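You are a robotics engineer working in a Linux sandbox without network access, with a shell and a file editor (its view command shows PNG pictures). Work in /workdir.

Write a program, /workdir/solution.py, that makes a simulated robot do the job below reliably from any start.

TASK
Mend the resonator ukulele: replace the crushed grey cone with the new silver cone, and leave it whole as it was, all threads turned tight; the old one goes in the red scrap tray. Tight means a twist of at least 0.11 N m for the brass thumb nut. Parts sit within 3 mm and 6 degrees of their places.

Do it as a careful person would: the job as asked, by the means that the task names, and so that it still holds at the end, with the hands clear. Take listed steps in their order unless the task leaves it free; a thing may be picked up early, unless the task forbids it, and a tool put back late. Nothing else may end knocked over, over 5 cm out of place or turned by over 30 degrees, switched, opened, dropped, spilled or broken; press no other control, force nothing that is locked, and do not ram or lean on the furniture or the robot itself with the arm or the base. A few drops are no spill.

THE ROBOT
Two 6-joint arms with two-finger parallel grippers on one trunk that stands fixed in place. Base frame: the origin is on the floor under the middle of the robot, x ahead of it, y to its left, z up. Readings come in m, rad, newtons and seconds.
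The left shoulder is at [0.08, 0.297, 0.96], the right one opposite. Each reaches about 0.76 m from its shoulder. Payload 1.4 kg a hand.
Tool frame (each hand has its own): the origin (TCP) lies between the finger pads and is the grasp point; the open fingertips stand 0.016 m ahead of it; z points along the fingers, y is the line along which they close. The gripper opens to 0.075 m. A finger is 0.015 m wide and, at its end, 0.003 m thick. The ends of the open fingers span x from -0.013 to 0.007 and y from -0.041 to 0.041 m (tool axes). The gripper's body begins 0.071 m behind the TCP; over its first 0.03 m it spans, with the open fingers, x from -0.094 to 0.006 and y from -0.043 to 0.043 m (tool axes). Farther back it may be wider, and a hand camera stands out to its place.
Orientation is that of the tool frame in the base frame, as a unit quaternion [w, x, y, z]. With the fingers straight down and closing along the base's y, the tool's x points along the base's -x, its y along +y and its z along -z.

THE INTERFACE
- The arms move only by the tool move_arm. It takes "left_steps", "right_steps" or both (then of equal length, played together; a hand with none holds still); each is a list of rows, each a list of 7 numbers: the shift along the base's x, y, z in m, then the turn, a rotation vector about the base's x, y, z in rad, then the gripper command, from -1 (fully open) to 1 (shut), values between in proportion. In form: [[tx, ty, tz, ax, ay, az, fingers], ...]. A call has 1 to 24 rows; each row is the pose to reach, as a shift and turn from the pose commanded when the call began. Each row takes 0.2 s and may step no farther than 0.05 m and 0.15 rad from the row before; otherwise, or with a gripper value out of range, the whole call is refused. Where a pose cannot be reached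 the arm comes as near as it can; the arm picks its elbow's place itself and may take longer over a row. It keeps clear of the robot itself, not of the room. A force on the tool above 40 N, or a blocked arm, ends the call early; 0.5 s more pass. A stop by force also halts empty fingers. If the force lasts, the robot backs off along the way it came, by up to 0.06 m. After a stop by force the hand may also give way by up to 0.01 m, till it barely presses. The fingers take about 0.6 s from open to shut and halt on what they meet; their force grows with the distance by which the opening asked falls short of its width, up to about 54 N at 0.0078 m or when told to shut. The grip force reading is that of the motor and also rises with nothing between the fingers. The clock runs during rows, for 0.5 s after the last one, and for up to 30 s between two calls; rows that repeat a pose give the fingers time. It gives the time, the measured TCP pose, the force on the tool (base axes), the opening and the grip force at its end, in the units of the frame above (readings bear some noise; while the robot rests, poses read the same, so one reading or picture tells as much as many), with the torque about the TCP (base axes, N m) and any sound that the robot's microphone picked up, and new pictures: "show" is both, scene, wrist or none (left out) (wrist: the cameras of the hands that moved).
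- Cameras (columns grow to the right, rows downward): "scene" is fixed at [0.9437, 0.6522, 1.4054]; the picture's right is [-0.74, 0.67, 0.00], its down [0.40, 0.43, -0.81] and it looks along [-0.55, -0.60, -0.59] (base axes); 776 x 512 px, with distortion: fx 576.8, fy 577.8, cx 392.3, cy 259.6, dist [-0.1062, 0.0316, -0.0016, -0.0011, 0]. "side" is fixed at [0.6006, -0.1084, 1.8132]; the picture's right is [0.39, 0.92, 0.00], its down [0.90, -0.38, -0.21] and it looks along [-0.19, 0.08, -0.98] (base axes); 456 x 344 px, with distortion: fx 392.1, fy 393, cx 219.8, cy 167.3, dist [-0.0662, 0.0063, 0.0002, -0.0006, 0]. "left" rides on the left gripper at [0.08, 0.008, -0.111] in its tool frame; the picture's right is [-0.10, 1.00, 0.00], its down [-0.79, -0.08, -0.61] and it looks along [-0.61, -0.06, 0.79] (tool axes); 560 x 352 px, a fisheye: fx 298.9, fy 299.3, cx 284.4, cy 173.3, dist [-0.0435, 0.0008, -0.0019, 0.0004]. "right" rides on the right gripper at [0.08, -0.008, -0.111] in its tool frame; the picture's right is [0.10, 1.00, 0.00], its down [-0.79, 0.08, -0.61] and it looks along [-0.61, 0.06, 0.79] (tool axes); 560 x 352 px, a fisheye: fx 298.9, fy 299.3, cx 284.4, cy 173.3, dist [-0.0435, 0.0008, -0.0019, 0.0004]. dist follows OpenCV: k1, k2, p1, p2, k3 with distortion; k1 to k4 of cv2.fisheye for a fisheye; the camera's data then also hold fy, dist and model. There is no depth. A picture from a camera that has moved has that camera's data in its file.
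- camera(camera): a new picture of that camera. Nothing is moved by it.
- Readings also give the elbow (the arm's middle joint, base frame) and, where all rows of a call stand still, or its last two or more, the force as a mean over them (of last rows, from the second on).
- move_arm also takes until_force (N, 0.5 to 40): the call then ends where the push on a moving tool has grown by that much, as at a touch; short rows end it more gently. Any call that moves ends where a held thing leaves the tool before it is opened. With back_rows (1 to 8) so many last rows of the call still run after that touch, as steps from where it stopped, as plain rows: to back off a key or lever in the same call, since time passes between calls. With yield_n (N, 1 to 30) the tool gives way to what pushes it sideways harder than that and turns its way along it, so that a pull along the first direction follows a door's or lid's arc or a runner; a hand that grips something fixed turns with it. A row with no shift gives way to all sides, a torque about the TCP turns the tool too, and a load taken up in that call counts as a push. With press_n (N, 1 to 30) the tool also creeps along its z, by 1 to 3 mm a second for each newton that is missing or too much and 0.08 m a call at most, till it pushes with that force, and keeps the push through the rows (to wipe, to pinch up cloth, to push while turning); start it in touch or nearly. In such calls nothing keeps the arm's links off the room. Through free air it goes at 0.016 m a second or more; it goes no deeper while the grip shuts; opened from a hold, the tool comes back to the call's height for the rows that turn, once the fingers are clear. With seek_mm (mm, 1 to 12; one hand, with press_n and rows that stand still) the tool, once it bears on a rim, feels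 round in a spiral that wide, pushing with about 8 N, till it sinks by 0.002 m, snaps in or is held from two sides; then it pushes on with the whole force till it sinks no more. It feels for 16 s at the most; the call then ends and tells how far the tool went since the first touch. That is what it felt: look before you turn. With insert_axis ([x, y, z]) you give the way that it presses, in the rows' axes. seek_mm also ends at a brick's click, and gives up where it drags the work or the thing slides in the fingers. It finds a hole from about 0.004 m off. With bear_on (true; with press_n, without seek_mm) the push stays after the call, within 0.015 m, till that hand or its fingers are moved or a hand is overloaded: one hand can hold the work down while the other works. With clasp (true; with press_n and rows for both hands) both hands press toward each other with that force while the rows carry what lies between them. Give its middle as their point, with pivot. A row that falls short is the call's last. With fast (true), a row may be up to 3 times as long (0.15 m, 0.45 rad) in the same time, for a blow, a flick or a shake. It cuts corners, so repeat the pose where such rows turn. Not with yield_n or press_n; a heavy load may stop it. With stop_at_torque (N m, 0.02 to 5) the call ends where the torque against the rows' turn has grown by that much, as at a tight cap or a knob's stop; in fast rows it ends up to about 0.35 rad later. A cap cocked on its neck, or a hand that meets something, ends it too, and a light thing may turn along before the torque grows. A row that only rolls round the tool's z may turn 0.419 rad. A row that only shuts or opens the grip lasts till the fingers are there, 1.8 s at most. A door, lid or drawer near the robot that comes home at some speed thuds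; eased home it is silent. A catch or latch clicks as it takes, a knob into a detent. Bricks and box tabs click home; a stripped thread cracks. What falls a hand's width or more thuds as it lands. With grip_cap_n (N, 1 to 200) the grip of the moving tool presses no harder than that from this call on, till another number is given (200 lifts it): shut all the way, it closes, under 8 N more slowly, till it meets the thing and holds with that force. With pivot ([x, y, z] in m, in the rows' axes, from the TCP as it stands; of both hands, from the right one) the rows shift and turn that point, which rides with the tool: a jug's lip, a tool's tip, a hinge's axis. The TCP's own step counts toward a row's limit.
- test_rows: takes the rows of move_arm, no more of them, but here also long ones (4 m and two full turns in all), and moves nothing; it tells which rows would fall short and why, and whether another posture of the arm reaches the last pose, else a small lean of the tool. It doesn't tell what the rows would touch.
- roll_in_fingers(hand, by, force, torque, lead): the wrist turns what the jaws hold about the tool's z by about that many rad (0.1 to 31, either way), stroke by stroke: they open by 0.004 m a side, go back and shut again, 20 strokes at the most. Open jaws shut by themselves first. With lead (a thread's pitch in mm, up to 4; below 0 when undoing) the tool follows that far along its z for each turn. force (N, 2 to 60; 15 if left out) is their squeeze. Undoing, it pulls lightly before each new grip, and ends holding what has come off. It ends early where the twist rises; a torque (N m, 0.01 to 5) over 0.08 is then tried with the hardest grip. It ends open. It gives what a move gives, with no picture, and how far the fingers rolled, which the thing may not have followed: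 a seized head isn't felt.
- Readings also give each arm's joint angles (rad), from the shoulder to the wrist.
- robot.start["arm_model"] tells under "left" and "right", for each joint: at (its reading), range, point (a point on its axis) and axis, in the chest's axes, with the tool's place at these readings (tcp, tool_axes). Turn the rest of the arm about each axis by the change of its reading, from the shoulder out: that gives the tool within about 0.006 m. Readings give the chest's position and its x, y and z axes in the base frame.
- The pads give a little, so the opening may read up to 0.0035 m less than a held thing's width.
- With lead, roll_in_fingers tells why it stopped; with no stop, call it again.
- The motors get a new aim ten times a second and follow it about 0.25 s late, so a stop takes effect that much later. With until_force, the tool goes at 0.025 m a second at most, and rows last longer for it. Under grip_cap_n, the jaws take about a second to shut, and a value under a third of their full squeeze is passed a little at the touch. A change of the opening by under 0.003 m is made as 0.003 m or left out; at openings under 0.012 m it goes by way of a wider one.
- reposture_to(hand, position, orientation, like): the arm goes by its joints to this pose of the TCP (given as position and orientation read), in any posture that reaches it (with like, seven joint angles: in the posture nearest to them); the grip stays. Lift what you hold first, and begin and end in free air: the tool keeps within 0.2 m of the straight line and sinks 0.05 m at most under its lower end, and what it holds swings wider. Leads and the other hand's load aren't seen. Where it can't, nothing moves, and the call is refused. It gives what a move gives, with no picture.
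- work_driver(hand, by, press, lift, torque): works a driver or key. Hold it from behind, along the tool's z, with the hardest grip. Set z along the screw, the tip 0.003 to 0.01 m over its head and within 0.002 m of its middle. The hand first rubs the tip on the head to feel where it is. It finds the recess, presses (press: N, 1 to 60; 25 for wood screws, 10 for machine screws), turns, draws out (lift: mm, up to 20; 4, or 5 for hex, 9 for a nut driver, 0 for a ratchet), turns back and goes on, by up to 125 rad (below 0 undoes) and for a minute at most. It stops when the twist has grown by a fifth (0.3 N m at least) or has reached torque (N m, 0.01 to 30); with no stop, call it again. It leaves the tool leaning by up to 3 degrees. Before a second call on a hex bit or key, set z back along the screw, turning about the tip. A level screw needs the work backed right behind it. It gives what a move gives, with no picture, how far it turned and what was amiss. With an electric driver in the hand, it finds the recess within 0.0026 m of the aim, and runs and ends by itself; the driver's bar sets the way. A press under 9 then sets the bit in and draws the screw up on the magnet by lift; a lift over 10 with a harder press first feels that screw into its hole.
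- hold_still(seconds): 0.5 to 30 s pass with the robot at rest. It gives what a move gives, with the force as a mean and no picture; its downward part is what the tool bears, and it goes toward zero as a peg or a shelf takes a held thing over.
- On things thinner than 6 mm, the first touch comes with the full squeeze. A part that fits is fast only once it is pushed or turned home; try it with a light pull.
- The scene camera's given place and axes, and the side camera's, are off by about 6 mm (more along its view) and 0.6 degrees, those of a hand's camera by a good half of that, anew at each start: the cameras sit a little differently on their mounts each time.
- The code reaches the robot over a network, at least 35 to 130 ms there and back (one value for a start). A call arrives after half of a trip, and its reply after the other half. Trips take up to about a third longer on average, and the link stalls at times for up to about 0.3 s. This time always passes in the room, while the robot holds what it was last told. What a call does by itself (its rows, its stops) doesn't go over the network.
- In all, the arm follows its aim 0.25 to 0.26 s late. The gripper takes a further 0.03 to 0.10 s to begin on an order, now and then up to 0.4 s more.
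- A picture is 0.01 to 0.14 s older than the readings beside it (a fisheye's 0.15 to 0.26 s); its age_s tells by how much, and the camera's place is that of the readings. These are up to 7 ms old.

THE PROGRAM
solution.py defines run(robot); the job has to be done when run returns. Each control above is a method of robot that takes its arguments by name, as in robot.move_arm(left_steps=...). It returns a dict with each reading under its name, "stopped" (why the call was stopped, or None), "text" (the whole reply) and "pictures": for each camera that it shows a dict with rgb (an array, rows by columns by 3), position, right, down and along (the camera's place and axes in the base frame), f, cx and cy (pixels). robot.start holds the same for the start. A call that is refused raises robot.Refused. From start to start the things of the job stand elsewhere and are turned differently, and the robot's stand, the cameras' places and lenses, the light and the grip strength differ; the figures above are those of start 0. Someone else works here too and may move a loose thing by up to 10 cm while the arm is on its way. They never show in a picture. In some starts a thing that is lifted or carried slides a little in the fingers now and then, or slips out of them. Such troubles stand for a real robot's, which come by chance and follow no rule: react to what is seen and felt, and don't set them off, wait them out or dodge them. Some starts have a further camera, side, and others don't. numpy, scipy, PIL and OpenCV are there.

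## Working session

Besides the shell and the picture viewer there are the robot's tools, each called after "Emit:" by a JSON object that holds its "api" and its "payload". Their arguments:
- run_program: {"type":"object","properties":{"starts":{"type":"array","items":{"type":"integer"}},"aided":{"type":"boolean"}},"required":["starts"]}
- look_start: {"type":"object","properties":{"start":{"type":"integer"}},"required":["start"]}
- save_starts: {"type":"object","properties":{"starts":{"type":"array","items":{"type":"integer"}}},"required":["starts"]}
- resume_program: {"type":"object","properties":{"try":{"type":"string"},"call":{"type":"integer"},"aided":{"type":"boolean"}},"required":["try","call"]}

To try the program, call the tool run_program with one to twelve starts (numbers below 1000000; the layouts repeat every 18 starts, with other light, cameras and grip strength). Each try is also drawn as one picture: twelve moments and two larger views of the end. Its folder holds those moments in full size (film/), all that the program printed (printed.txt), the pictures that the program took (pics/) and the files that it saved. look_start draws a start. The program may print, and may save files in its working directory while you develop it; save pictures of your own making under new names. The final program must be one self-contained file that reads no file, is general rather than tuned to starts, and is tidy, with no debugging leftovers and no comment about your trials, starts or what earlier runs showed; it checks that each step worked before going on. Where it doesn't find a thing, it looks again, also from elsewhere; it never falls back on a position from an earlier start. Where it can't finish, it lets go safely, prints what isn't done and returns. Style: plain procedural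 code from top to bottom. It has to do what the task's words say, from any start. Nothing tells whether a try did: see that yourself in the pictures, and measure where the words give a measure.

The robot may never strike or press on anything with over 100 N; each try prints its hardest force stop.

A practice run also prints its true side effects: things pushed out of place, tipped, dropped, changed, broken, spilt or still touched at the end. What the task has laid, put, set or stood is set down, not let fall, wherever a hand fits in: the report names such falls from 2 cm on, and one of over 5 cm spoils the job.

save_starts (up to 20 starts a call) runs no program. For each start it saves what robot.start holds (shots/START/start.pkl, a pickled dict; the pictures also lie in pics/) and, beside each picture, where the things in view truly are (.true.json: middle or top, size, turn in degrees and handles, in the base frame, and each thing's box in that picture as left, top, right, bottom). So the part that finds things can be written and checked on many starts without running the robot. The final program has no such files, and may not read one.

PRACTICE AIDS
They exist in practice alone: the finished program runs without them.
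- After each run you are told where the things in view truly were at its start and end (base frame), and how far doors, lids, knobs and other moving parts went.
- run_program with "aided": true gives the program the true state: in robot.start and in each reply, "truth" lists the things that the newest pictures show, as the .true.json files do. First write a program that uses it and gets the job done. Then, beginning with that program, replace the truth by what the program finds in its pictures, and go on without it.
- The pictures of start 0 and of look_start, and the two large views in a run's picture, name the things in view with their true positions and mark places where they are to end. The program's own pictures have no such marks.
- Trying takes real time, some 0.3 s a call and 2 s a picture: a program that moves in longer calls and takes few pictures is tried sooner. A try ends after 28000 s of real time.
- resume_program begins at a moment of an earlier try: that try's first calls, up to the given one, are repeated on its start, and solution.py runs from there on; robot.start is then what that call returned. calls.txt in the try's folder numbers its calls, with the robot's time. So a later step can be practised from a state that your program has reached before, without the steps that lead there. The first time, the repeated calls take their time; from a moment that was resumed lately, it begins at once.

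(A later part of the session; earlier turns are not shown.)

```bash
cd /workdir; cat src/g_room.py src/y_run.py src/z_dev.py; cat build.py
```

```text
# ---------------------------------------------------------------- free room on the table, and choosing grips

CELL, HALF, MAP_MIDDLE = 4 * MM, 150, np.array([0.45, 0.1, TABLE])
MAP_X, MAP_Y = np.meshgrid(*(MAP_MIDDLE[k] + np.arange(-HALF, HALF + 1) * CELL for k in (0, 1)))
TILTS = np.array([10, 15, 5, 0, 20, 25, 30, 35, 40, 44, 48, 52, 56, 60]) * DEG
SWINGS = np.array([0, -20, 20, -40, 40, -60, 60, -75, 75, -90, 90]) * DEG


def cells(points):
    return np.clip(((points[:, :2] - MAP_MIDDLE[:2]) / CELL).round().astype(np.int32) + HALF, 0, 2 * HALF)


def footprint(points, margin=0.0):
    """The map's cells under a convex thing, and those within margin of it."""
    outside = np.ones(MAP_X.shape, np.uint8)
    cv2.fillConvexPoly(outside, cv2.convexHull(cells(points)), 0)
    return room_in(outside) <= margin


def room_in(free):
    return cv2.distanceTransform(np.uint8(free), cv2.DIST_L2, cv2.DIST_MASK_PRECISE) * CELL


def tint_of(view):
    r, g, b = np.moveaxis(np.log(cv2.GaussianBlur(view.rgb, (0, 0), 1.0) + 10), -1, 0)
    return np.stack([g - r, g - b], -1)


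def mat_in(job, view):
    """The map's cells that a view shows, and those in which it shows the green mat."""
    green = np.float32(norm(tint_of(view) - job.tint, axis=-1) < 0.1)
    shown, green = top_down(view, [view.clear, green], MAP_MIDDLE, HALF, CELL)
    shown = (shown > 0.99) & (np.hypot(MAP_X - view.pose[0, 3], MAP_Y - view.pose[1, 3]) < 0.6)
    return shown, shown & (green > 0.6)


def map_table(job, views):
    """Note where the mat is bare, where it is bare but for tape, and where other things lie on it."""
    tints = np.vstack([tint_of(view)[view.clear > 0] for view in views])
    job.tint = np.median(tints[(abs(tints - (0.25, 0.2)) < (0.18, 0.22)).all(1) & (tints.sum(1) > 0.22)], 0)
    job.mat = np.any([mat_in(job, hide_others(job, view, None, TABLE))[1] for view in views], 0)
    job.mat = cv2.medianBlur(np.uint8(job.mat), 3) > 0
    job.flat = room_in(room_in(~job.mat) <= 14 * MM) > 14 * MM
    wide = room_in(job.flat) > 12 * MM
    table = footprint(np.c_[MAP_X[wide], MAP_Y[wide]])
    job.clutter = table & ~job.flat
    job.flat |= np.roll(job.flat, -12, axis=1) & ~table  # the plate may stand a little over the front edge
    for thing in loose_things(job):
        job.clutter &= ~footprint(apply(thing.pose, thing.hull[0]), 20 * MM)


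def height_map(job, part):
    """How high the things other than a part stand over each cell of the map."""
    heights = np.where(MAP_X < BEAM_FRONT, BEAM_TOP, TABLE + 35 * MM * job.clutter)
    for other in (job.body, job.tray, *job.parts):
        if other is not part and other.pose is not None:
            foot, top = (apply(other.pose, points) for points in other.hull)
            for points, z in ((foot, (foot[:, 2].mean() + top[:, 2].max()) / 2), (top, top[:, 2].max())):
                heights = np.maximum(heights, z * footprint(points))
    if not job.plate.seated:
        heights[footprint(apply(job.body.pose, job.new_cone.hull[0]))] = DECK
    return cv2.dilate(heights, np.ones((3, 3)))


def free_spots(job, arm, part):
    """Places on the table where a part can wait, the best first."""
    free = (job.flat if part is job.plate else job.mat) & (MAP_X > BEAM_FRONT + 15 * MM)
    taken = [(thing, thing.pose) for thing in loose_things(job) if thing is not part]
    if part is not job.plate and job.kept is not None:
        taken.append((job.plate, job.kept))
    for thing, pose in taken:
        free &= ~footprint(apply(pose, thing.hull[0]), 8 * MM)
    room = room_in(free) - part.radius
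    far = np.hypot(MAP_X - arm.pivots[0, 0], MAP_Y - arm.pivots[0, 1])
    way = np.hypot(MAP_X - part.pose[0, 3], MAP_Y - part.pose[1, 3])
    cost = 0.2 * way + np.maximum(0, far - 0.46) + np.maximum(0, 0.3 - far) - 2 * np.minimum(room, 0.02)
    least = 0 if part is job.plate else 8 * MM
    cost[(room <= least) | (far > 0.69)] = np.inf
    spots = []
    while len(spots) < 60 and np.isfinite(cost.min()):
        best = np.unravel_index(cost.argmin(), cost.shape)
        spots.append(level(MAP_X[best], MAP_Y[best], TABLE))
        cost[np.hypot(MAP_X - MAP_X[best], MAP_Y - MAP_Y[best]) < 15 * MM] = np.inf
    return spots


def check_spot(job, arm, part, spot):
    """Make sure by the newest picture that nothing has been put on a place since the map was made."""
    view = hide_others(job, hand_view(arm), None, TABLE)
    shown, green = mat_in(job, view)
    area = footprint(apply(spot, part.hull[0]), 0 if part is job.plate else 8 * MM)
    shown &= area & (room_in(job.mat) > CELL)
    note('spot', part.name, shown.sum(), 'of', area.sum(), 'green', (shown & green).sum())
    if (shown & ~green).sum() > 0.2 * area.sum():
        job.mat[area] = job.flat[area] = False
        raise Trouble(f'the place for the {part.name} is taken')


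def clears(arm, tool, gap, heights, spare=1):
    """Whether the hand above its fingertips, and its camera, stay over the heights."""
    gripper = np.array([(x, y, -56) for x in (6, -44, -94) for y in (-45, 0, 45)]) * MM
    camera = apply(arm.mount, np.array([(x, y, 0) for x in (-20, 0, 20) for y in (-20, 20)]) * MM)
    points = apply(tool, np.vstack([*finger_blocks(gap)[2:4], gripper, camera]))
    column, row = cells(points).T
    return (points[:, 2] > heights[row, column] + 5 * MM * spare).all()


def in_view(arm, tool, heights, spare):
    """Whether nothing stands between the hand's camera and its fingertips."""
    line = np.linspace(apply(tool, TIP), (tool @ arm.mount)[:3, 3], 12)[3:]
    column, row = cells(line).T
    return (line[:, 2] > heights[row, column] + (24 * spare - 12) * MM).all()


def usable(arm, tool, part, heights, spare=1):
    if part.radius < 0.03 and apply(tool, TIP)[2] < TABLE + 0.02 and not in_view(arm, tool, heights, spare):
        return False
    return clears(arm, tool, part.width + 12 * MM, heights, spare) and \
        in_reach(arm, tool, spare) and in_reach(arm, at_cruise(tool), spare)


def askew(part, pose):
    """A pose that is meant for a part lying level, leaning as the part truly does."""
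    return part.pose @ inv(levelled(part.pose)) @ pose


def grip_pose(part, heading, tilt):
    return askew(part, pinch_pose(part.pose[:3, 3] + UP * part.grip, heading, tilt))


def squared_to(part, heading):
    """A part's pose once fingers with this heading have shut on it: its y axis lies along them."""
    yaw = heading + np.pi / 2
    if part.period and abs(wrap(yaw - yaw_of(part.pose))) > np.pi / 2:
        yaw += np.pi
    return askew(part, level(*part.pose[:3, 3], yaw))


def placing(arm, part, held, goal, keyed, heights, spare=1):
    """The goal, turned as suits the arm unless it is keyed; None if the hand cannot put the part there."""
    ahead = bearing(arm, goal[:3, 3]) - heading_of(goal @ inv(held))
    for turn in np.arange(0, 6, part.period) if keyed else ahead + SWINGS:
        turned = goal @ level(0, 0, 0, turn)
        if usable(arm, turned @ inv(held), part, heights, spare):
            return turned
    return None


def choose_grip(job, arm, part, goals, keyed=False, tilts=TILTS):
    """The heading and tilt with which a part can be both taken and put at the first goal that allows any."""
    heights, ahead = height_map(job, part), bearing(arm, part.pose[:3, 3])
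    swings = wrap(yaw_of(part.pose) - ahead + np.array([-np.pi, np.pi]) / 2) if part.period else SWINGS
    for spare in (1, 0.5, 0):
        grips = []
        for tilt in tilts:
            for heading in ahead + np.array(sorted(swings, key=abs)):
                if usable(arm, grip_pose(part, heading, tilt), part, heights, spare):
                    grips.append((heading, tilt, inv(grip_pose(part, heading, tilt)) @ squared_to(part, heading)))
                    if not part.period:
                        break
        for goal in goals:
            for heading, tilt, held in grips:
                if placing(arm, part, held, goal, keyed, heights, spare) is not None:
                    note('grip', arm.side, part.name, 'swing', round(wrap(heading - ahead) / DEG), 'tilt', round(tilt / DEG), 'spare', spare, pose=goal)
                    return SimpleNamespace(heading=heading, tilt=tilt, goal=goal, spare=spare)
    raise Trouble(f'the {part.name} cannot be taken where it is to go')


# ---------------------------------------------------------------- the job

def look_over(job):
    """Find the body, the tray and the new cone, map the table, and keep a place free for the plate."""
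    arm = job.left
    park(job.right)
    if not arm.ready:
        prepare_arm(job, arm)
    views = table_views(arm)
    seen = fixed_views(job)
    for thing in (job.tray, job.new_cone):
        if thing.pose is None:
            thing.pose = next(iter(likely_poses(job, seen + views, thing, [TABLE])), None)
    if not job.new_cone.seated:
        locate(job, arm, job.new_cone)
    locate(job, arm, job.body)
    map_table(job, views)
    if job.plate.seated:
        job.kept = choose_grip(job, arm, job.plate, free_spots(job, arm, job.plate)).goal
    truth('cone', 'plate', 'tray')


def take_off(job, part):
    """Take a nut, the plate or the bridge off the body and set it on the table."""
    arm = job.left
    if not part.seated:
        locate(job, arm, part)
        if part.pose[2, 3] < TABLE + 15 * MM:
            return
    if part.seated and part.outline is NUT:
        unscrew(job, arm, part)
    else:
        if part is job.plate:
            travel(arm, look_pose(arm, job.kept[:3, 3], height=CRUISE + 0.03), look=True)
            check_spot(job, arm, part, job.kept)
        fetch(job, arm, part, lambda: free_spots(job, arm, part))
    set_aside(job, arm)


def tray_seat(job, arm):
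    """The place for the crushed cone in the tray's frame: a little toward the arm from the middle of its floor."""
    x, y, _ = apply(inv(job.tray.pose), arm.pivots[0])
    return level(*np.clip([x / 40, y / 40], -8 * MM, 8 * MM), 4 * MM)


def in_tray(job):
    middle = (inv(job.tray.pose) @ job.old_cone.pose)[:3, 3]
    return not job.old_cone.seated and abs(middle[:2]).max() < 23 * MM and middle[2] < 12 * MM


def scrap_old_cone(job):
    """Lay the crushed cone in the tray, with the arm that needs to lean less for it."""
    cone, leans = job.old_cone, {}
    if job.tray.pose is None:
        locate(job, job.left, job.tray)
    if cone.astray:
        locate(job, job.right if job.right.ready else job.left, cone)
    for arm in (job.left, job.right):
        try:
            grip = choose_grip(job, arm, cone, [job.tray.pose @ tray_seat(job, arm)])
            leans[arm.side] = max(grip.tilt, 35 * DEG) + 1 - grip.spare
        except Trouble:
            leans[arm.side] = np.inf
    arm, idle = (job.left, job.right) if leans['left'] < leans['right'] + DEG else (job.right, job.left)
    park(idle)
    if not arm.ready:
        prepare_arm(job, arm)
    locate(job, arm, job.tray)
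    fetch(job, arm, cone, lambda: [job.tray.pose @ tray_seat(job, arm)])
    seat = bring_over(job, arm, job.tray, tray_seat(job, arm))
    lower_onto(arm, job.tray.pose @ seat)
    locate(job, arm, job.tray)
    if not (sight(job, arm, cone) and in_tray(job)):
        raise gone_astray(cone, 'does not lie in the tray')
    park(job.right)


def put_back(job, part):
    """Seat the new cone, the bridge or the plate in the body, and check by a picture that it sits right."""
    arm, body, keyed = job.left, job.body, bool(part.period)
    fetch(job, arm, part, lambda: [body.pose @ part.seat], keyed)
    press_home(job, arm, bring_over(job, arm, body, part.seat, keyed))
    release(arm)
    sight(job, arm, body)
    seat = body.pose @ part.seat
    outline, spread = (HUB, freedom(2, 0.2, 0.01, 0.01)) if part is job.new_cone else (part.outline, freedom(2, 2, 1, 2))
    found = fit(hand_view(arm), outline, seat, spread, (6, 4, 2, 2))
    off = untwist(inv(seat) @ found.pose)
    note('seated', part.name, round(found.share, 2), pose=found.pose, was=seat)
    if found.share < (0.3 if part is job.new_cone else 0.5) or norm(off[:3]) > 3 * MM or norm(off[3:]) > 4 * DEG:
        raise gone_astray(part, 'does not sit right')
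    part.seated = True
    place(job, body, body.pose)
    if part is job.new_cone:
        job.bridge.seat[:2, 3] = off[:2]


def finish(job):
    park(job.left)
    park(job.right)


def list_steps(job):
    return [('look over the table', look_over),
            *[(f'take off thumb nut {k + 1}', take_off, nut) for k, nut in enumerate(job.nuts)],
            ('take off the cover plate', take_off, job.plate),
            ('take off the bridge', take_off, job.bridge),
            ('lay the crushed cone in the tray', scrap_old_cone),
            ('seat the new cone', put_back, job.new_cone),
            ('put the bridge back', put_back, job.bridge),
            ('put the cover plate back', put_back, job.plate),
            *[(f'screw on thumb nut {k + 1}', screw_on, nut) for k, nut in enumerate(job.nuts)],
            ('draw the hands back', finish)]


def free_hands(job):
    for arm in (job.left, job.right):
        for _ in range(3):
            with suppress(Trouble, job.robot.Refused):
                let_go(job, arm)
                break


def tidy_up(job):
    """Stand a nut, the plate or the bridge that is astray on the table, and look the table over afresh."""
    arm = job.left
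    for part in (*job.nuts, job.plate, job.bridge):
        if part.astray:
            locate(job, arm, part)
        if part.astray:
            grip = choose_grip(job, arm, part, free_spots(job, arm, part))
            pick(job, arm, part, grip.heading, grip.tilt)
            set_aside(job, arm)
    if not job.old_cone.astray and not job.new_cone.astray:
        look_over(job)


def attempt(job, step, *parts):
    """Do a step; after a mishap, free the hands, tidy up and begin it afresh. Gives what defeated it."""
    for tries in range(5):
        try:
            if tries:
                tidy_up(job)
            step(job, *parts)
            return None
        except (Trouble, job.robot.Refused) as trouble:
            mishap = str(trouble)
            note('TROUBLE', trouble)
            free_hands(job)
    return mishap


def run(robot):
    job = make_job(robot)
    steps = list_steps(job)
    for k, (_, step, *parts) in enumerate(steps):
        mishap = attempt(job, step, *parts)
        if mishap is not None:
            print(f'Stopped, as {mishap}. Not done:', '; '.join(words for words, *_ in steps[k:]))
            return


# ================================================================ development only
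import pickle, time, sys
np.set_printoptions(precision=1, suppress=True, linewidth=170)
REC = None
def mmdeg(T): x = untwist(T); return np.r_[x[:3] * 1e3, np.degrees(x[3:])].round(1)
def note(*a, pose=None, was=None):
    s = ' '.join(map(str, a))
    if pose is not None: s += ' ' + str(mmdeg(pose if was is None else inv(was) @ pose))
    print('  #%d t%.0f' % (len(REC.log) - 1, REC.clock) if REC else '', s)
class Trouble(Exception):
    def __init__(s, *a): super().__init__(*a); note('raised:', *a)
def truth(*names):
    r = next((r for _, _, r in REC.log[::-1] if r.get('truth')), {})
    out = []
    for t in r.get('truth', []):
        if any(n in t['name'] for n in names): out.append(' '.join(map(str, (t['name'].split()[-1], t.get('centre'), t.get('yaw'), t.get('tilt') or '', t.get('foot_top_z')[0]))))
    if out: print('        TRUE', ' | '.join(out))
def packed(r):
    return {**r, 'pictures': {n: {**{k: v for k, v in p.items() if k != 'rgb'}, 'png': cv2.imencode('.png', p['rgb'])[1]} for n, p in r.get('pictures', {}).items()}}
class Rec:
    def __init__(s, robot): s._r = robot; s.start = robot.start; s.Refused = robot.Refused; s.log = [('start', {}, robot.start)]; s.clock = 0
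    def __getattr__(s, n):
        f = getattr(s._r, n)
        def g(**kw):
            try: r = f(**kw)
            except s.Refused as e:
                print('REFUSED', n, e); s.log.append((n, kw, {'refused': str(e)})); raise
            s.log.append((n, kw, packed(r))); s.clock = r.get('clock', s.clock)
            ex = [l for l in r['text'].split('\n') if not l.startswith(('left_', 'right_', 'clock', 'chest', 'left joints', 'right joints'))]
            if r.get('stopped') or (ex and n != 'camera'): print('  #%d t%.0f' % (len(s.log) - 1, s.clock), 'REPLY', r.get('stopped'), ex)
            return r
        return g
    def dump(s):
        for n, kw, r in s.log:
            for p in r.get('pictures', {}).values():
                if 'rgb' in p: p['png'] = cv2.imencode('.png', p.pop('rgb'))[1]
        pickle.dump(s.log, open('log.pkl', 'wb'))
def checkpoint(job, k):
    robot = job.robot; keep = (job.left.reply, job.right.reply)
    job.robot = job.left.robot = job.right.robot = job.left.reply = job.right.reply = None
    pickle.dump((len(robot.log) - 1, job), open('step%02d.pkl' % k, 'wb'))
    job.robot = job.left.robot = job.right.robot = robot; job.left.reply, job.right.reply = keep
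def load_log(run):
    log = pickle.load(open(f'/workdir/runs/{run}/log.pkl', 'rb'))
    for n, kw, r in log:
        for p in r.get('pictures', {}).values():
            if 'png' in p: p['rgb'] = cv2.imdecode(p.pop('png'), 1)
    return log
def load_job(run, k, robot=None):
    call, job = pickle.load(open(f'/workdir/runs/{run}/step%02d.pkl' % k, 'rb')); log = load_log(run)[:call + 1]
    job.robot = job.left.robot = job.right.robot = robot
    job.left.reply = job.right.reply = next(r for _, _, r in log[::-1] if 'clock' in r)
    for p in job.parts: p.shut = max(0, p.width - 8 * MM); p.outline = next(o for o in (NUT, PLATE, BRIDGE, CONE, CRUSHED_CONE) if o.shape == p.outline.shape)
    for p in (job.body, job.tray, *job.parts): p.astray = getattr(p, 'astray', False); p.rims = PLATE_RIMS if p is job.plate else BRIDGE_DISC if p is job.bridge else p.outline
    if robot: robot.log[:] = log; robot.start = log[0][2]
    return job
DROP = {}
_play = play
def play(arm, reads, openings, **options):
    if DROP.get('rows') is not None and holds(arm) and 'fast' not in options:
        up = [i for i, r in enumerate(reads) if r[2, 3] - (arm.read[2, 3] - true_pose(arm)[2, 3]) > arm.came_from[2, 3] + 8 * MM or DROP.get('up')]
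        up = [i for i in up if not np.allclose(reads[i], ([arm.aim] + list(reads))[i])]
        if up: DROP['up'] = True
        if DROP['rows'] < len(up):
            n = up[DROP['rows']]; DROP.clear(); wide = arm.load.width + 5 * MM; options.pop('show', None)
            rr = (list(reads) + [reads[-1]] * 2)[:n + 2][:24]
            _play(arm, rr, list(openings[:n]) + [wide] * (len(rr) - n), **options)
            _play(arm, [arm.aim] * 3, [arm.load.shut] * 3)
            note('DROPPED', arm.load.name, pose=true_pose(arm) @ arm.held)
            raise Trouble('dropped')
        DROP['rows'] -= len(up)
    _play(arm, reads, openings, **options)
def run(robot):
    global REC
    robot = REC = Rec(robot); t0 = time.time()
    import io; real_out = sys.stdout; buf = sys.stdout = io.StringIO()
    try:
        if RESUME:
            import glob
            def far(d):
                j = pickle.load(open(d + '/step%02d.pkl' % RESUME[1], 'rb'))[1]
                return norm(j.left.read[:3, 3] - robot.start['left_position']) + norm(j.right.read[:3, 3] - robot.start['right_position'])
            d = min((f.rsplit('/', 1)[0] for f in glob.glob(f'/workdir/runs/{RESUME[0]}*/step%02d.pkl' % RESUME[1])), key=far); print('resumed from', d, far(d))
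        job = load_job(d.split('/')[-1], RESUME[1], robot) if RESUME else make_job(robot)
        steps = list_steps(job); k = 90
        for k in range(RESUME[1] if RESUME else 0, min(LAST + 1, len(steps))):
            checkpoint(job, k); print('STEP', k, steps[k][0], 'call', len(robot.log) - 1, 't', robot.clock, 'real %.0f' % (time.time() - t0))
            DROP.clear()
            if k in DROPS:
                rng = np.random.default_rng(int(robot.start['pictures']['left']['f'] * 1e4 + k) % 2**31); DROP['rows'] = int(rng.integers(*{4: (0, 12), 5: (0, 10), 6: (1, 22), 7: (3, 18), 8: (1, 16), 9: (2, 16)}.get(k, (1, 12)))); note('plan', DROP)
            try: e = attempt(job, *steps[k][1:]) if RETRY else steps[k][1](job, *steps[k][2:])
            except (Trouble, robot.Refused) as x: e = str(x)
            if e is not None:
                print('GAVE UP', e); break
        else:
            checkpoint(job, k + 1); print('END call', len(robot.log) - 1, 't', robot.clock, 'real %.0f' % (time.time() - t0))
            try:
                if EXTRA: exec(open('/workdir/' + EXTRA).read(), {**globals(), 'job': job})
            except Exception as e:
                import traceback; traceback.print_exc(file=sys.stdout); print('GAVE extra', repr(e))
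    finally:
        robot.dump(); sys.stdout = real_out; open('notes.txt', 'w').write(buf.getvalue())
        print('\n'.join(l[:150] for l in buf.getvalue().split('\n') if any(w in l for w in ('TROUBLE', 'GAVE', 'END', 'REFUSED')) and 'TROUBLE dropped' not in l))
"""build.py [dev] [last=N] [resume=run:step] [extra=file]"""
import sys, glob, re
o = dict(a.split('=') if '=' in a else (a, 1) for a in sys.argv[1:])
s = ''.join(open(f).read() for f in sorted(glob.glob('/workdir/src/[a-y]_*.py')))
if 'dev' in o:
    r = o.get('resume'); r = (r.split(':')[0], int(r.split(':')[1])) if r else None
    s += open('/workdir/src/z_dev.py').read() + f"LAST = {o.get('last', 99)}\nRESUME = {r!r}\nRETRY = {'noretry' not in o}\nEXTRA = {o.get('extra')!r}\nDROPS = [{o.get('drops', '')}]\n"
    if r:
        import pickle
        for f in sorted(glob.glob(f'/workdir/runs/{r[0]}*/step%02d.pkl' % r[1])): print(f.split('/')[3], 'resume at call', pickle.load(open(f, 'rb'))[0])
else:
    s = re.sub(r'(?m)^ *(if [^:\n]*: )?(note|truth)\(.*\n', '', s)
compile(s, 'solution.py', 'exec'); open(o.get('out', '/workdir/solution.py'), 'w').write(s); print(s.count('\n'), 'lines')
```

```bash
cd /workdir; cat nt; W=170 ./nt 039_start43 11 11 | head -80
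```

```text
#!/bin/bash
# nt RUN_startS [fromstep] [tostep]
awk -v a=${2:-0} -v b=${3:-99} '/^STEP/{s=$2} s>=a&&s<=b' /workdir/runs/$1/notes.txt | cut -c1-${W:-170}
STEP 11 screw on thumb nut 2 call 460 t 1186.3 real 2355
  #460 t1186 swing 40 -48 48
  #460 t1186 grip left thumb nut swing 0 tilt 40 spare 1 [620.5 106.1 806.9   0.1  -0.1 -88.3]
  #461 t1189 sight thumb nut 0.84 37 [-1.2  0.8 -0.2 -0.  -0.   0. ]
  #461 t1189 grip left thumb nut swing 0 tilt 40 spare 1 [620.5 106.1 806.9   0.1  -0.1 -88.3]
  #462 t1191 sight thumb nut 0.82 36 [ 0.8 -0.5 -0.4 -0.1 -0.  -0. ]
  #465 t1195 shut thumb nut 0.0144 33.3 [-0.7  0.6  0.5 -0.2 -0.  -0.4]
        TRUE nut [0.553, 0.234, 0.805] -115.0  0.8 | nut [0.428, 0.145, 0.759] -34.0  0.755 | nut [0.424, 0.193, 0.744] -174.0  0.74
  #466 t1196 held thumb nut 0.7 31 [-0.4 -2.6  0.  -3.  -0.   0. ]
  #467 t1199 held thumb nut 0.7 31 [ 0.1  0.  -0.   0.6  0.   0. ]
  #467 t1199 sight body 0.94 131 [-0.5  2.6 -0.5 -0.  -0.1 -0.1]
  #469 t1202 held thumb nut 0.91 40 [ 0.2 -0.1 -0.   0.1 -0.  -0. ]
  #469 t1202 sight body 0.93 305 [ 0.1 -0.5  0.   0.2 -0.   0.1]
  #470 t1203 held thumb nut 0.89 39 [-0.1  0.2 -0.   0.8  0.   0. ]
  #470 t1203 sight body 0.91 318 [ 0.2 -0.1 -0.   0.3  0.1  0.1]
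  #470 t1203 OFF [-0.4, -0.1, 0.0] [ 1.6 -0.  10.2  1.   0.2  0.3]
  #471 t1204 held thumb nut 0.84 37 [-0.2  0.1 -0.  -0.6 -0.1  0. ]
  #471 t1204 sight body 0.88 327 [-0.5  0.6  0.9  0.4 -0.1 -0.1]
  #471 t1204 OFF [2.2, 0.0, -0.8] [ 2.9  0.5  2.4 -0.  -0.   0. ]
  #472 t1206 held thumb nut 0.91 40 [ 0.  -0.2 -0.  -0.6 -0.1  0. ]
  #472 t1206 sight body 0.88 322 [ 0.4  0.1  0.4  0.4 -0.   0.1]
  #472 t1206 OFF [0.1, -0.4, -0.3] [ 3.5 -1.1  4.2 -1.  -0.1  0.1]
  #473 t1207 held thumb nut 0.91 40 [ 0.1 -0.3 -0.  -0.2  0.   0. ]
  #473 t1207 sight body 0.9 321 [-0.1 -0.4 -1.3  0.2  0.  -0.1]
  #473 t1207 OFF [-1.8, 0.4, 0.4] [ 3.7 -2.4  6.7 -1.1 -0.1 -0.1]
  #473 t1207 held thumb nut 0.84 37 [ 0.2 -0.9  0.  -2.6  0.  -0. ]
  #473 t1207 sight body 0.9 321 [ 0.   0.  -0.   0.2  0.  -0. ]
  #473 t1207 OFF [-1.8, 0.4, 0.4] [  3.4 -12.9   3.   -3.7  -0.1  -0.1]
  #474 t1209 held thumb nut 0.8 35 [ 0.1  0.2  0.  -0.4  0.  -0. ]
  #475 t1210 held thumb nut 0.77 34 [0.1 0.1 0.  0.1 0.  0. ]
  #475 t1210 sight body 0.91 306 [ 0.5 -0.4 -0.2  0.2  0.   0. ]
  #475 t1210 OFF [-2.2, 0.9, -1.0] [ 3.8 -2.5 14.9 -0.5  0.1  0.2]
  #476 t1212 held thumb nut 0.8 35 [-0.1 -0.1  0.   0.4 -0.   0. ]
  #476 t1212 sight body 0.92 332 [-0.1  0.2  0.2  0.1 -0.  -0. ]
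  #476 t1212 OFF [-1.0, 0.9, 0.9] [ 3.6  0.5  7.   0.5  0.  -0. ]
  #477 t1213 held thumb nut 0.8 35 [ 0.   0.3  0.   0.   0.  -0. ]
  #477 t1213 sight body 0.9 340 [ 0.5 -0.   1.   0.3 -0.1 -0. ]
  #477 t1213 OFF [1.8, -0.3, -0.3] [ 3.7  4.3 -1.   1.   0.1 -0. ]
  #478 t1214 held thumb nut 0.77 34 [-0.2 -0.1  0.   0.1 -0.  -0. ]
  #478 t1214 sight body 0.91 337 [ 1.  -0.4 -0.3  0.3 -0.1 -0. ]
  #478 t1214 OFF [0.7, -0.1, 0.3] [ 3.5 -0.7  1.6  0.   0.  -0. ]
  #478 t1214 held thumb nut 0.84 37 [-0.1  0.2  0.   1.1 -0.  -0. ]
  #478 t1214 sight body 0.91 336 [-0.  -0.   0.   0.3 -0.1  0. ]
  #478 t1214 OFF [0.7, -0.1, 0.3] [ 3.5  2.5  3.   1.1 -0.  -0. ]
  #479 t1220 held thumb nut 0.8 35 [ 0.   0.   0.   0.9 -0.  -0. ]
  #479 t1220 sight body 0.93 338 [-1.1  0.2 -0.2  0.2 -0.   0. ]
  #479 t1220 OFF [1.6, -0.1, 0.3] [-0.5 -1.7  4.4  1.4  0.1 -0. ]
  #480 t1225 held thumb nut 0.82 36 [ 0.  -0.   0.   0.1 -0.  -0. ]
  #480 t1225 sight body 0.92 337 [ 0.7 -0.2 -0.4  0.2  0.   0.1]
  #480 t1225 OFF [0.0, -0.3, 0.5] [-0.4 -0.8  2.3  1.4  0.1 -0.1]
  #481 t1231 held thumb nut 0.8 35 [ 0.   0.1  0.  -0.3  0.   0. ]
  #481 t1231 sight body 0.91 340 [-0.8  0.2 -0.2  0.2  0.  -0.1]
  #481 t1231 OFF [-0.8, 0.3, 0.1] [ 0.3 -0.4  1.6  0.9 -0.1  0.1]
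  #482 t1236 held thumb nut 0.93 41 [0. 0. 0. 0. 0. 0.]
  #482 t1236 sight body 0.9 331 [ 1.3 -0.5  0.1  0.2 -0.1 -0. ]
  #482 t1236 OFF [0.4, -0.3, 0.1] [ 1.  -0.   0.1  1.1 -0.1  0.2]
  #483 t1237 held thumb nut 0.89 39 [-0.  -0.1  0.  -0.4  0.  -0. ]
  #483 t1237 sight body 0.9 332 [ 0.1  0.2 -0.   0.2  0.  -0.1]
  #483 t1237 OFF [1.1, 1.1, 3.1] [ 0.9 -0.4 -0.3  0.6 -0.   0.4]
        TRUE nut [0.553, 0.234, 0.805] -115.0  0.8 | nut [0.614, 0.101, 0.813] -32.0 4 0.808 | nut [0.424, 0.193, 0.744] -174.0  0.74
  #486 t1244 spun 1 0.0115 0.1 [-3.1, -0.4, 0.0]
  #491 t1252 sight body 0.9 278 [-1.6  1.1  0.8  0.3 -0.1  0.1]
  #491 t1252 nut height 0.09 4 0.7
        TRUE body [0.556, 0.112, 0.774] -89.0  0.74 | nut [0.553, 0.234, 0.805] -115.0  0.8 | nut [0.605, 0.095, 0.806] -79.0 6 0.8 | nut [0.424, 0.193, 0.744] -174.0  0.
  #491 t1252 raised: the thumb nut is not on its stud
  #491 t1252 TROUBLE the thumb nut is not on its stud
  #498 t1268 back in seat 0.14 [ 0.  0.  0. -0. -0. -0.]
  #498 t1268 askew thumb nut 2.98 [(2.9, 0.6, 0.1, 0.8), (2.8, 0.6, 0.1, 0.8)] [604.6 103.7 802.2   0.    0.   -0. ]
        TRUE nut [0.553, 0.234, 0.805] -115.0  0.8 | nut [0.605, 0.095, 0.806] -79.0 6 0.8 | nut [0.424, 0.193, 0.744] -174.0  0.74
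  #498 t1268 grip left thumb nut swing -20 tilt 30 spare 1 [478. 268. 740.   0.   0.   0.]
  #499 t1276 sight thumb nut 0.95 42 [ 2.  -0.6 -0.4  0.4  0.6  0. ]
  #502 t1280 shut thumb nut 0.0152 38.4 [-1.   0.9  0.4 -0.1 -0.1 -0. ]
        TRUE nut [0.553, 0.234, 0.805] -115.0  0.8 | nut [0.605, 0.097, 0.817] -79.0 7 0.812 | nut [0.424, 0.193, 0.744] -174.0  0.74
  #503 t1282 held thumb nut 0.89 39 [-0.2 -0.6 -0.   2.6  0.1  0. ]
  #506 t1287 held thumb nut 0.82 36 [-0.1 -0.   0.  -0.5  0.1 -0. ]
  #506 t1287 spot thumb nut 57 of 57 green 57
        TRUE nut [0.553, 0.234, 0.805] -115.0  0.8 | nut [0.48, 0.261, 0.744] -43.0  0.74 | nut [0.424, 0.193, 0.744] -174.0  0.74
  #509 t1292 sight thumb nut 0.98 43 [-0.5 -1.1  0.2 -0.  -0.  -0. ]
  #520 t1317 sight body 0.94 515 [ 0.5 -1.8 -2.1 -0.1 -0.   0.1]
  #520 t1317 grip left cover plate swing 18 tilt 20 spare 1 [358.  36. 740.   0.   0.   0.]
```

```bash
cd /workdir; W=170 ./nt 039_start37 12 12 | head -120; cat t48.py
```

```text
STEP 12 screw on thumb nut 3 call 507 t 1384.4 real 2817
  #507 t1384 plan {'rows': 3}
  #507 t1384 swing 10 -116 112
  #507 t1384 grip left thumb nut swing 0 tilt 10 spare 1 [444.5 161.  806.7   0.1   0.  -64.2]
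  #508 t1388 sight thumb nut 0.98 43 [-0.2 -0.1 -0.2 -0.   0.1 -0. ]
  #508 t1388 grip left thumb nut swing 0 tilt 10 spare 1 [444.5 161.  806.7   0.1   0.  -64.2]
  #509 t1390 sight thumb nut 0.95 42 [ 1.  -0.5 -0.4  0.   0.1 -0. ]
  #512 t1393 shut thumb nut 0.0142 32.7 [ 0.7  1.   0.6 -0.2  0.  -0.1]
        TRUE nut [0.432, 0.313, 0.805] 131.0  0.8 | nut [0.552, 0.216, 0.805] -113.0  0.8 | nut [0.431, 0.069, 0.758] 78.0  0.754
  #513 t1395 held thumb nut 0.93 41 [ 0.1  0.5 -0.   0.2 -0.  -0. ]
  #515 t1397 DROPPED thumb nut [439.4  70.4 867.9  -0.    0.2  59.3]
  #515 t1397 raised: dropped
  #515 t1397 TROUBLE dropped
  #522 t1416 back in seat 0.0 [ 0.  0.  0.  0. -0. -0.]
  #522 t1416 askew thumb nut 2.91 [(2.8, 0.44, 0.07, 0.74), (1.0, 0.44, 0.07, 0.76)] [440.1  67.8 741.6   0.    0.   -0. ]
        TRUE nut [0.432, 0.313, 0.805] 131.0  0.8 | nut [0.552, 0.216, 0.805] -113.0  0.8 | nut [0.432, 0.068, 0.744] 78.0  0.74
  #522 t1416 grip left thumb nut swing 20 tilt 10 spare 1 [434.  32. 740.   0.   0.   0.]
  #523 t1424 sight thumb nut 1.0 44 [-0.6  1.3 -0.4 -0.2 -0.9 -0. ]
  #526 t1428 shut thumb nut 0.0149 34.1 [ 0.5 -0.8 -0.4  0.6  0.2 -0.2]
        TRUE nut [0.432, 0.313, 0.805] 131.0  0.8 | nut [0.552, 0.216, 0.805] -113.0  0.8 | nut [0.433, 0.068, 0.756] 79.0  0.751
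  #527 t1429 held thumb nut 1.0 44 [ 0.1  0.4 -0.   0.1  0.   0. ]
  #530 t1436 held thumb nut 0.98 43 [ 0.   0.  -0.   0.4  0.   0. ]
  #530 t1436 spot thumb nut 57 of 57 green 57
        TRUE nut [0.432, 0.313, 0.805] 131.0  0.8 | nut [0.552, 0.216, 0.805] -113.0  0.8 | nut [0.428, 0.033, 0.744] 56.0  0.74
  #533 t1441 sight thumb nut 1.0 44 [ 0.6 -2.9  0.1 -0.1  0.  -0. ]
  #544 t1465 sight body 0.92 473 [ 0.5 -1.1 -1.6  0.3 -0.2  0.3]
  #544 t1465 grip left cover plate swing 35 tilt 10 spare 1 [306. 100. 740.   0.   0.   0.]
        TRUE cone [0.47, 0.236, 0.792] 2.0  0.774 | plate [0.47, 0.236, 0.813] -64.0  0.798 | cone [0.596, -0.103, 0.762] -98.0  0.744 | baseplate [0.709, -0.002, 0.747] 
  #544 t1465 swing 10 -116 112
  #544 t1465 grip left thumb nut swing 0 tilt 10 spare 1 [444.1 160.  805.    0.2  -0.3 -63.9]
  #545 t1469 sight thumb nut 1.0 44 [ 0.9  1.  -0.2 -0.   0.   0. ]
  #545 t1469 grip left thumb nut swing 0 tilt 10 spare 1 [444.1 160.  805.    0.2  -0.3 -63.9]
  #546 t1471 sight thumb nut 1.0 44 [ 0.1 -0.3 -0.  -0.1 -0.  -0. ]
  #549 t1474 shut thumb nut 0.0149 33.3 [ 0.4  0.1  0.3  0.1 -0.   0. ]
        TRUE nut [0.432, 0.313, 0.805] 131.0  0.8 | nut [0.552, 0.216, 0.805] -113.0  0.8 | nut [0.43, 0.033, 0.757] 56.0  0.753
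  #550 t1476 held thumb nut 1.0 44 [-0.  -0.   0.   0.2  0.   0. ]
  #551 t1478 held thumb nut 1.0 44 [-0.1 -0.  -0.   0.2 -0.1 -0. ]
  #551 t1478 sight body 0.93 455 [ 1.2 -1.3  0.3 -0.  -0.4 -0.3]
  #553 t1480 held thumb nut 0.93 41 [ 0.   0.   0.   0.2 -0.   0. ]
  #553 t1480 sight body 0.92 455 [-0.5 -0.7 -0.9 -0.3 -0.4  0.1]
  #554 t1482 held thumb nut 0.95 42 [-0.1  0.  -0.   0.4 -0.  -0. ]
  #554 t1482 sight body 0.92 445 [-0.9  1.3  1.  -0.  -0.4 -0. ]
  #554 t1482 OFF [0.6, -1.0, -0.7] [ 0.7  0.5  7.6  0.6 -0.1  0.1]
  #555 t1483 held thumb nut 0.98 43 [ 0.   0.1  0.   0.1 -0.1 -0. ]
  #555 t1483 sight body 0.92 438 [-0.2  0.1 -0.2 -0.1 -0.3  0.1]
  #555 t1483 OFF [0.9, -0.7, -0.4] [ 2.8  1.1  6.4  0.6 -0.1 -0.1]
  #556 t1484 held thumb nut 0.93 41 [ 0.2  0.1  0.  -0.1  0.  -0. ]
  #556 t1484 sight body 0.92 439 [ 0.1  0.1  0.4 -0.  -0.3  0. ]
  #556 t1484 OFF [1.2, -0.4, -0.3] [ 3.9 -0.1  5.1 -0.3 -0.  -0.3]
  #557 t1485 held thumb nut 0.89 39 [-0.1 -0.1  0.   0.  -0.1 -0. ]
  #557 t1485 sight body 0.91 431 [ 0.3 -0.9 -0.6 -0.2 -0.3 -0. ]
  #557 t1485 OFF [-0.9, 0.4, -0.2] [ 3.3 -1.7  2.1 -0.5  0.1 -0.1]
  #557 t1485 held thumb nut 0.91 40 [ 0.   0.1  0.   0.4 -0.  -0. ]
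  #557 t1485 sight body 0.91 431 [ 0.   0.  -0.  -0.2 -0.3 -0. ]
  #557 t1485 OFF [-0.9, 0.4, -0.2] [ 3.4 -0.7  3.  -0.1  0.  -0.1]
  #558 t1490 held thumb nut 0.89 39 [ 0.1  0.   0.   0.1 -0.1 -0. ]
  #558 t1490 sight body 0.91 436 [ 0.8 -0.7 -0.2 -0.1 -0.3 -0.1]
  #558 t1490 OFF [-0.5, 0.6, 2.7] [ 1.7 -1.4  2.6 -0.1  0.   0.2]
  #559 t1496 held thumb nut 0.86 38 [-0.1 -0.  -0.   0.2 -0.1 -0. ]
  #559 t1496 sight body 0.91 436 [-0.3  0.3  0.1 -0.1 -0.2 -0.1]
  #559 t1496 OFF [-0.8, 0.3, 0.5] [ 0.7 -1.2  2.7 -0.1 -0.2  0.3]
  #560 t1501 held thumb nut 0.95 42 [ 0.1 -0.   0.   0.  -0.   0. ]
  #560 t1501 sight body 0.91 437 [-0.2  0.1 -0.3 -0.2 -0.2  0.1]
  #560 t1501 OFF [-0.4, -0.1, 2.4] [ 0.7 -1.   2.7 -0.3 -0.2  0.2]
  #561 t1506 held thumb nut 0.89 39 [-0.  -0.  -0.  -0.1 -0.   0. ]
  #561 t1506 sight body 0.93 446 [-0.2  0.  -0.1 -0.2 -0.3  0. ]
  #561 t1506 OFF [-1.4, -0.1, 3.1] [ 0.4 -0.8  2.7 -0.5 -0.4  0.2]
  #562 t1512 held thumb nut 0.84 37 [-0.  -0.   0.   0.1 -0.  -0. ]
  #562 t1512 sight body 0.92 443 [ 0.1 -0.1  0.1 -0.2 -0.2 -0. ]
  #562 t1512 OFF [-0.9, 0.1, 3.4] [ 0.3 -0.7  2.7 -0.4 -0.4  0.2]
  #563 t1517 held thumb nut 0.89 39 [ 0.   0.   0.  -0.1 -0.1  0. ]
  #563 t1517 sight body 0.92 443 [ 0.4 -0.2 -0.1 -0.2 -0.3  0. ]
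  #563 t1517 OFF [-1.3, 0.9, 2.8] [ 0.1 -0.4  2.7 -0.6 -0.3  0.2]
  #564 t1519 held thumb nut 0.89 39 [ 0.1 -0.1 -0.   0.2  0.   0. ]
  #565 t1520 held thumb nut 1.0 44 [-0.  -0.  -0.   0.2  0.1  0. ]
  #565 t1520 sight body 0.92 449 [-1.1  1.   0.5 -0.1 -0.2  0.1]
  #565 t1520 OFF [-1.4, -0.1, 0.2] [ 1.8 -0.4 11.4  0.3 -0.   0.5]
  #566 t1521 held thumb nut 0.98 43 [-0.   0.1 -0.   0.3  0.   0. ]
  #566 t1521 sight body 0.9 434 [ 0.5 -0.4  0.  -0.  -0.3 -0.2]
  #566 t1521 OFF [0.2, 0.4, 1.2] [2.4 0.8 7.7 0.6 0.2 0.3]
  #567 t1523 held thumb nut 0.93 41 [ 0.   0.1 -0.  -0.4  0.  -0. ]
  #567 t1523 sight body 0.92 435 [ 0.   0.3  0.4  0.  -0.2 -0. ]
  #567 t1523 OFF [1.5, 0.2, 0.1] [ 3.   0.5  3.9 -0.3  0.2  0. ]
  #568 t1524 held thumb nut 0.93 41 [-0.1  0.   0.  -0.2  0.   0. ]
  #568 t1524 sight body 0.91 430 [-0.5 -0.3 -0.7 -0.1 -0.1  0.2]
  #568 t1524 OFF [-0.9, 0.1, 3.7] [ 2.9 -0.4  2.7 -0.6  0.2 -0.2]
  #568 t1524 held thumb nut 0.93 41 [-0.  0.  0.  0.  0.  0.]
  #568 t1524 sight body 0.91 430 [ 0.   0.  -0.  -0.1 -0.1  0. ]
  #568 t1524 OFF [-0.9, 0.1, 3.7] [ 2.9 -0.   3.  -0.6  0.2 -0.2]
  #569 t1529 held thumb nut 0.86 38 [ 0.1 -0.  -0.   0.2 -0.  -0. ]
  #569 t1529 sight body 0.9 429 [ 0.3 -0.2 -0.  -0.1 -0.2 -0.1]
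  #569 t1529 OFF [-2.3, -1.0, 2.5] [ 2.9 -0.3  3.  -0.5 -0.2 -0.5]
  #570 t1534 held thumb nut 0.93 41 [ 0.   0.   0.  -0.1 -0.1  0. ]
  #570 t1534 sight body 0.92 440 [ 0.6 -0.2  0.1 -0.1 -0.3 -0. ]
  #570 t1534 OFF [-0.8, 1.5, 1.1] [ 1.6 -0.6  3.1 -0.5 -0.5 -0.5]
  #571 t1540 held thumb nut 0.89 39 [ 0.  -0.  -0.   0.1 -0.1 -0. ]
  #571 t1540 sight body 0.91 438 [-0.3 -0.1 -0.4 -0.2 -0.2  0.1]
  #571 t1540 OFF [-0.9, -0.1, 4.9] [ 1.5 -0.7  3.  -0.6 -0.9 -0.6]
  #572 t1545 held thumb nut 0.93 41 [-0.   0.   0.  -0.1 -0.1  0. ]
  #572 t1545 sight body 0.91 436 [ 0.9 -0.5  0.2 -0.2 -0.3 -0.2]
  #572 t1545 OFF [-1.4, 0.5, 2.6] [ 1.1 -0.8  3.  -0.8 -1.2 -0.4]
  #573 t1550 held thumb nut 0.8 35 [-0.  -0.1  0.   0.2 -0.  -0. ]
  #573 t1550 sight body 0.92 442 [-0.2  0.1  0.1 -0.2 -0.3  0.1]
  #573 t1550 OFF [0.9, 0.0, 5.1] [ 0.3 -0.6  3.  -0.6 -1.2 -0.5]
  #574 t1556 held thumb nut 0.93 41 [ 0.  -0.1 -0.   0.1  0.  -0. ]
  #574 t1556 sight body 0.91 442 [-0.6  0.4  0.2 -0.1 -0.2  0. ]
  #574 t1556 OFF [-1.9, 0.3, -0.2] [-1.8 -0.1  3.  -0.5 -0.6 -0.4]
  #575 t1558 held thumb nut 0.86 38 [ 0.  -0.1 -0.  -0.   0.   0. ]
  #576 t1559 held thumb nut 0.98 43 [-0.1 -0.  -0.   0.1  0.1  0. ]
  #576 t1559 sight body 0.92 450 [-0.5  1.1  0.3 -0.1 -0.2  0. ]
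  #576 t1559 OFF [0.1, -0.1, 0.2] [ 2.3 -0.2 11.7 -0.1 -0.1  0.8]
  #577 t1560 held thumb nut 0.95 42 [-0.   0.1 -0.   0.   0.  -0. ]
  #577 t1560 sight body 0.91 440 [ 0.4 -0.5 -0.4 -0.1 -0.2 -0.1]
  #577 t1560 OFF [-0.9, 0.1, 0.3] [3.7 0.8 8.8 0.1 0.1 0. ]
  #578 t1561 held thumb nut 0.89 39 [ 0.2  0.1 -0.   0.2  0.  -0. ]
  #578 t1561 sight body 0.91 433 [ 0.3 -0.4  0.3 -0.1 -0.2  0.1]
  #578 t1561 OFF [-0.6, 0.6, 0.4] [ 3.9  0.4  5.3  0.4  0.1 -0.1]
  #579 t1562 held thumb nut 0.84 37 [-0.   0.  -0.   0.1 -0.  -0. ]
  #579 t1562 sight body 0.92 435 [ 0.7 -0.7 -0.7 -0.1 -0.2 -0.1]
  #579 t1562 OFF [-0.3, -0.4, 10.1] [ 3.8 -0.2  2.9  0.4  0.1 -0. ]
from dv import *
run,a,b=sys.argv[1],int(sys.argv[2]),int(sys.argv[3]); log=load_log(run)
for c in range(a,b+1):
    n,kw,r=log[c]; t=[(x['centre'],x['yaw'],x['tilt']) for x in r.get('truth',[]) if 'thumb' in x['name'] and x['centre'][2]>0.79]
    print(c,len(kw.get('left_steps',[])),'pos',np.round(np.array(r['left_position'])*1e3,1),'gap %.1f'%(r['left_finger_gap']*1e3),'F',r['left_finger_force'],r['left_ft_force'],r['stopped'] and r['stopped'][:60],t)
```

```bash
cd /workdir; ls runs | sed 's/_start.*//' | sort | uniq -c | tail -20; cat summ.py
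```

```text
      5 020
      5 021
      1 022
      1 023
      1 024
      1 025
      5 026
     10 027
      5 028
      1 029
      1 030
      1 031
      1 032
     10 033
     10 034
     12 035
     10 036
      1 037
      1 038
     12 039
import sys,re,glob
for d in sorted(glob.glob(f'/workdir/runs/{sys.argv[1]}_start*'),key=lambda d:int(d.split('start')[-1])):
    try: t=open(d+'/notes.txt').read()
    except Exception: print(d,'no notes'); continue
    out=[]
    for blk in t.split('STEP ')[1:]:
        k=int(blk.split()[0])
        if k in (1,2,3): out.append('u%d:'%k+','.join(re.findall(r'nut height \S+ \d+ (\S+)',blk)))
        if k in (7,8,9): out.append('p%d:%d'%(k,len(re.findall(' OFF ',blk)))+'|'+','.join(re.findall(r'seated \D+ (\S+) ',blk)))
        if k in (10,11,12): out.append('n%d:%d'%(k,len(re.findall(' OFF ',blk)))+' t'+''.join(x[0] for x in re.findall(r'tighten \S+ (\S+)',blk))+' '+','.join(re.findall(r'nut height \S+ \d+ (\S+)',blk)))
    sh={}
    for n,s in re.findall(r'(?:sight|held) (\D+?) ([\d.]+) \d+ ',t): sh[n]=min(sh.get(n,9),float(s))
    print(d.split('start')[-1],' '.join(out)); print('     min',{k[:7]:v for k,v in sh.items()}, 'raised',len(re.findall('raised:',t)))
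```

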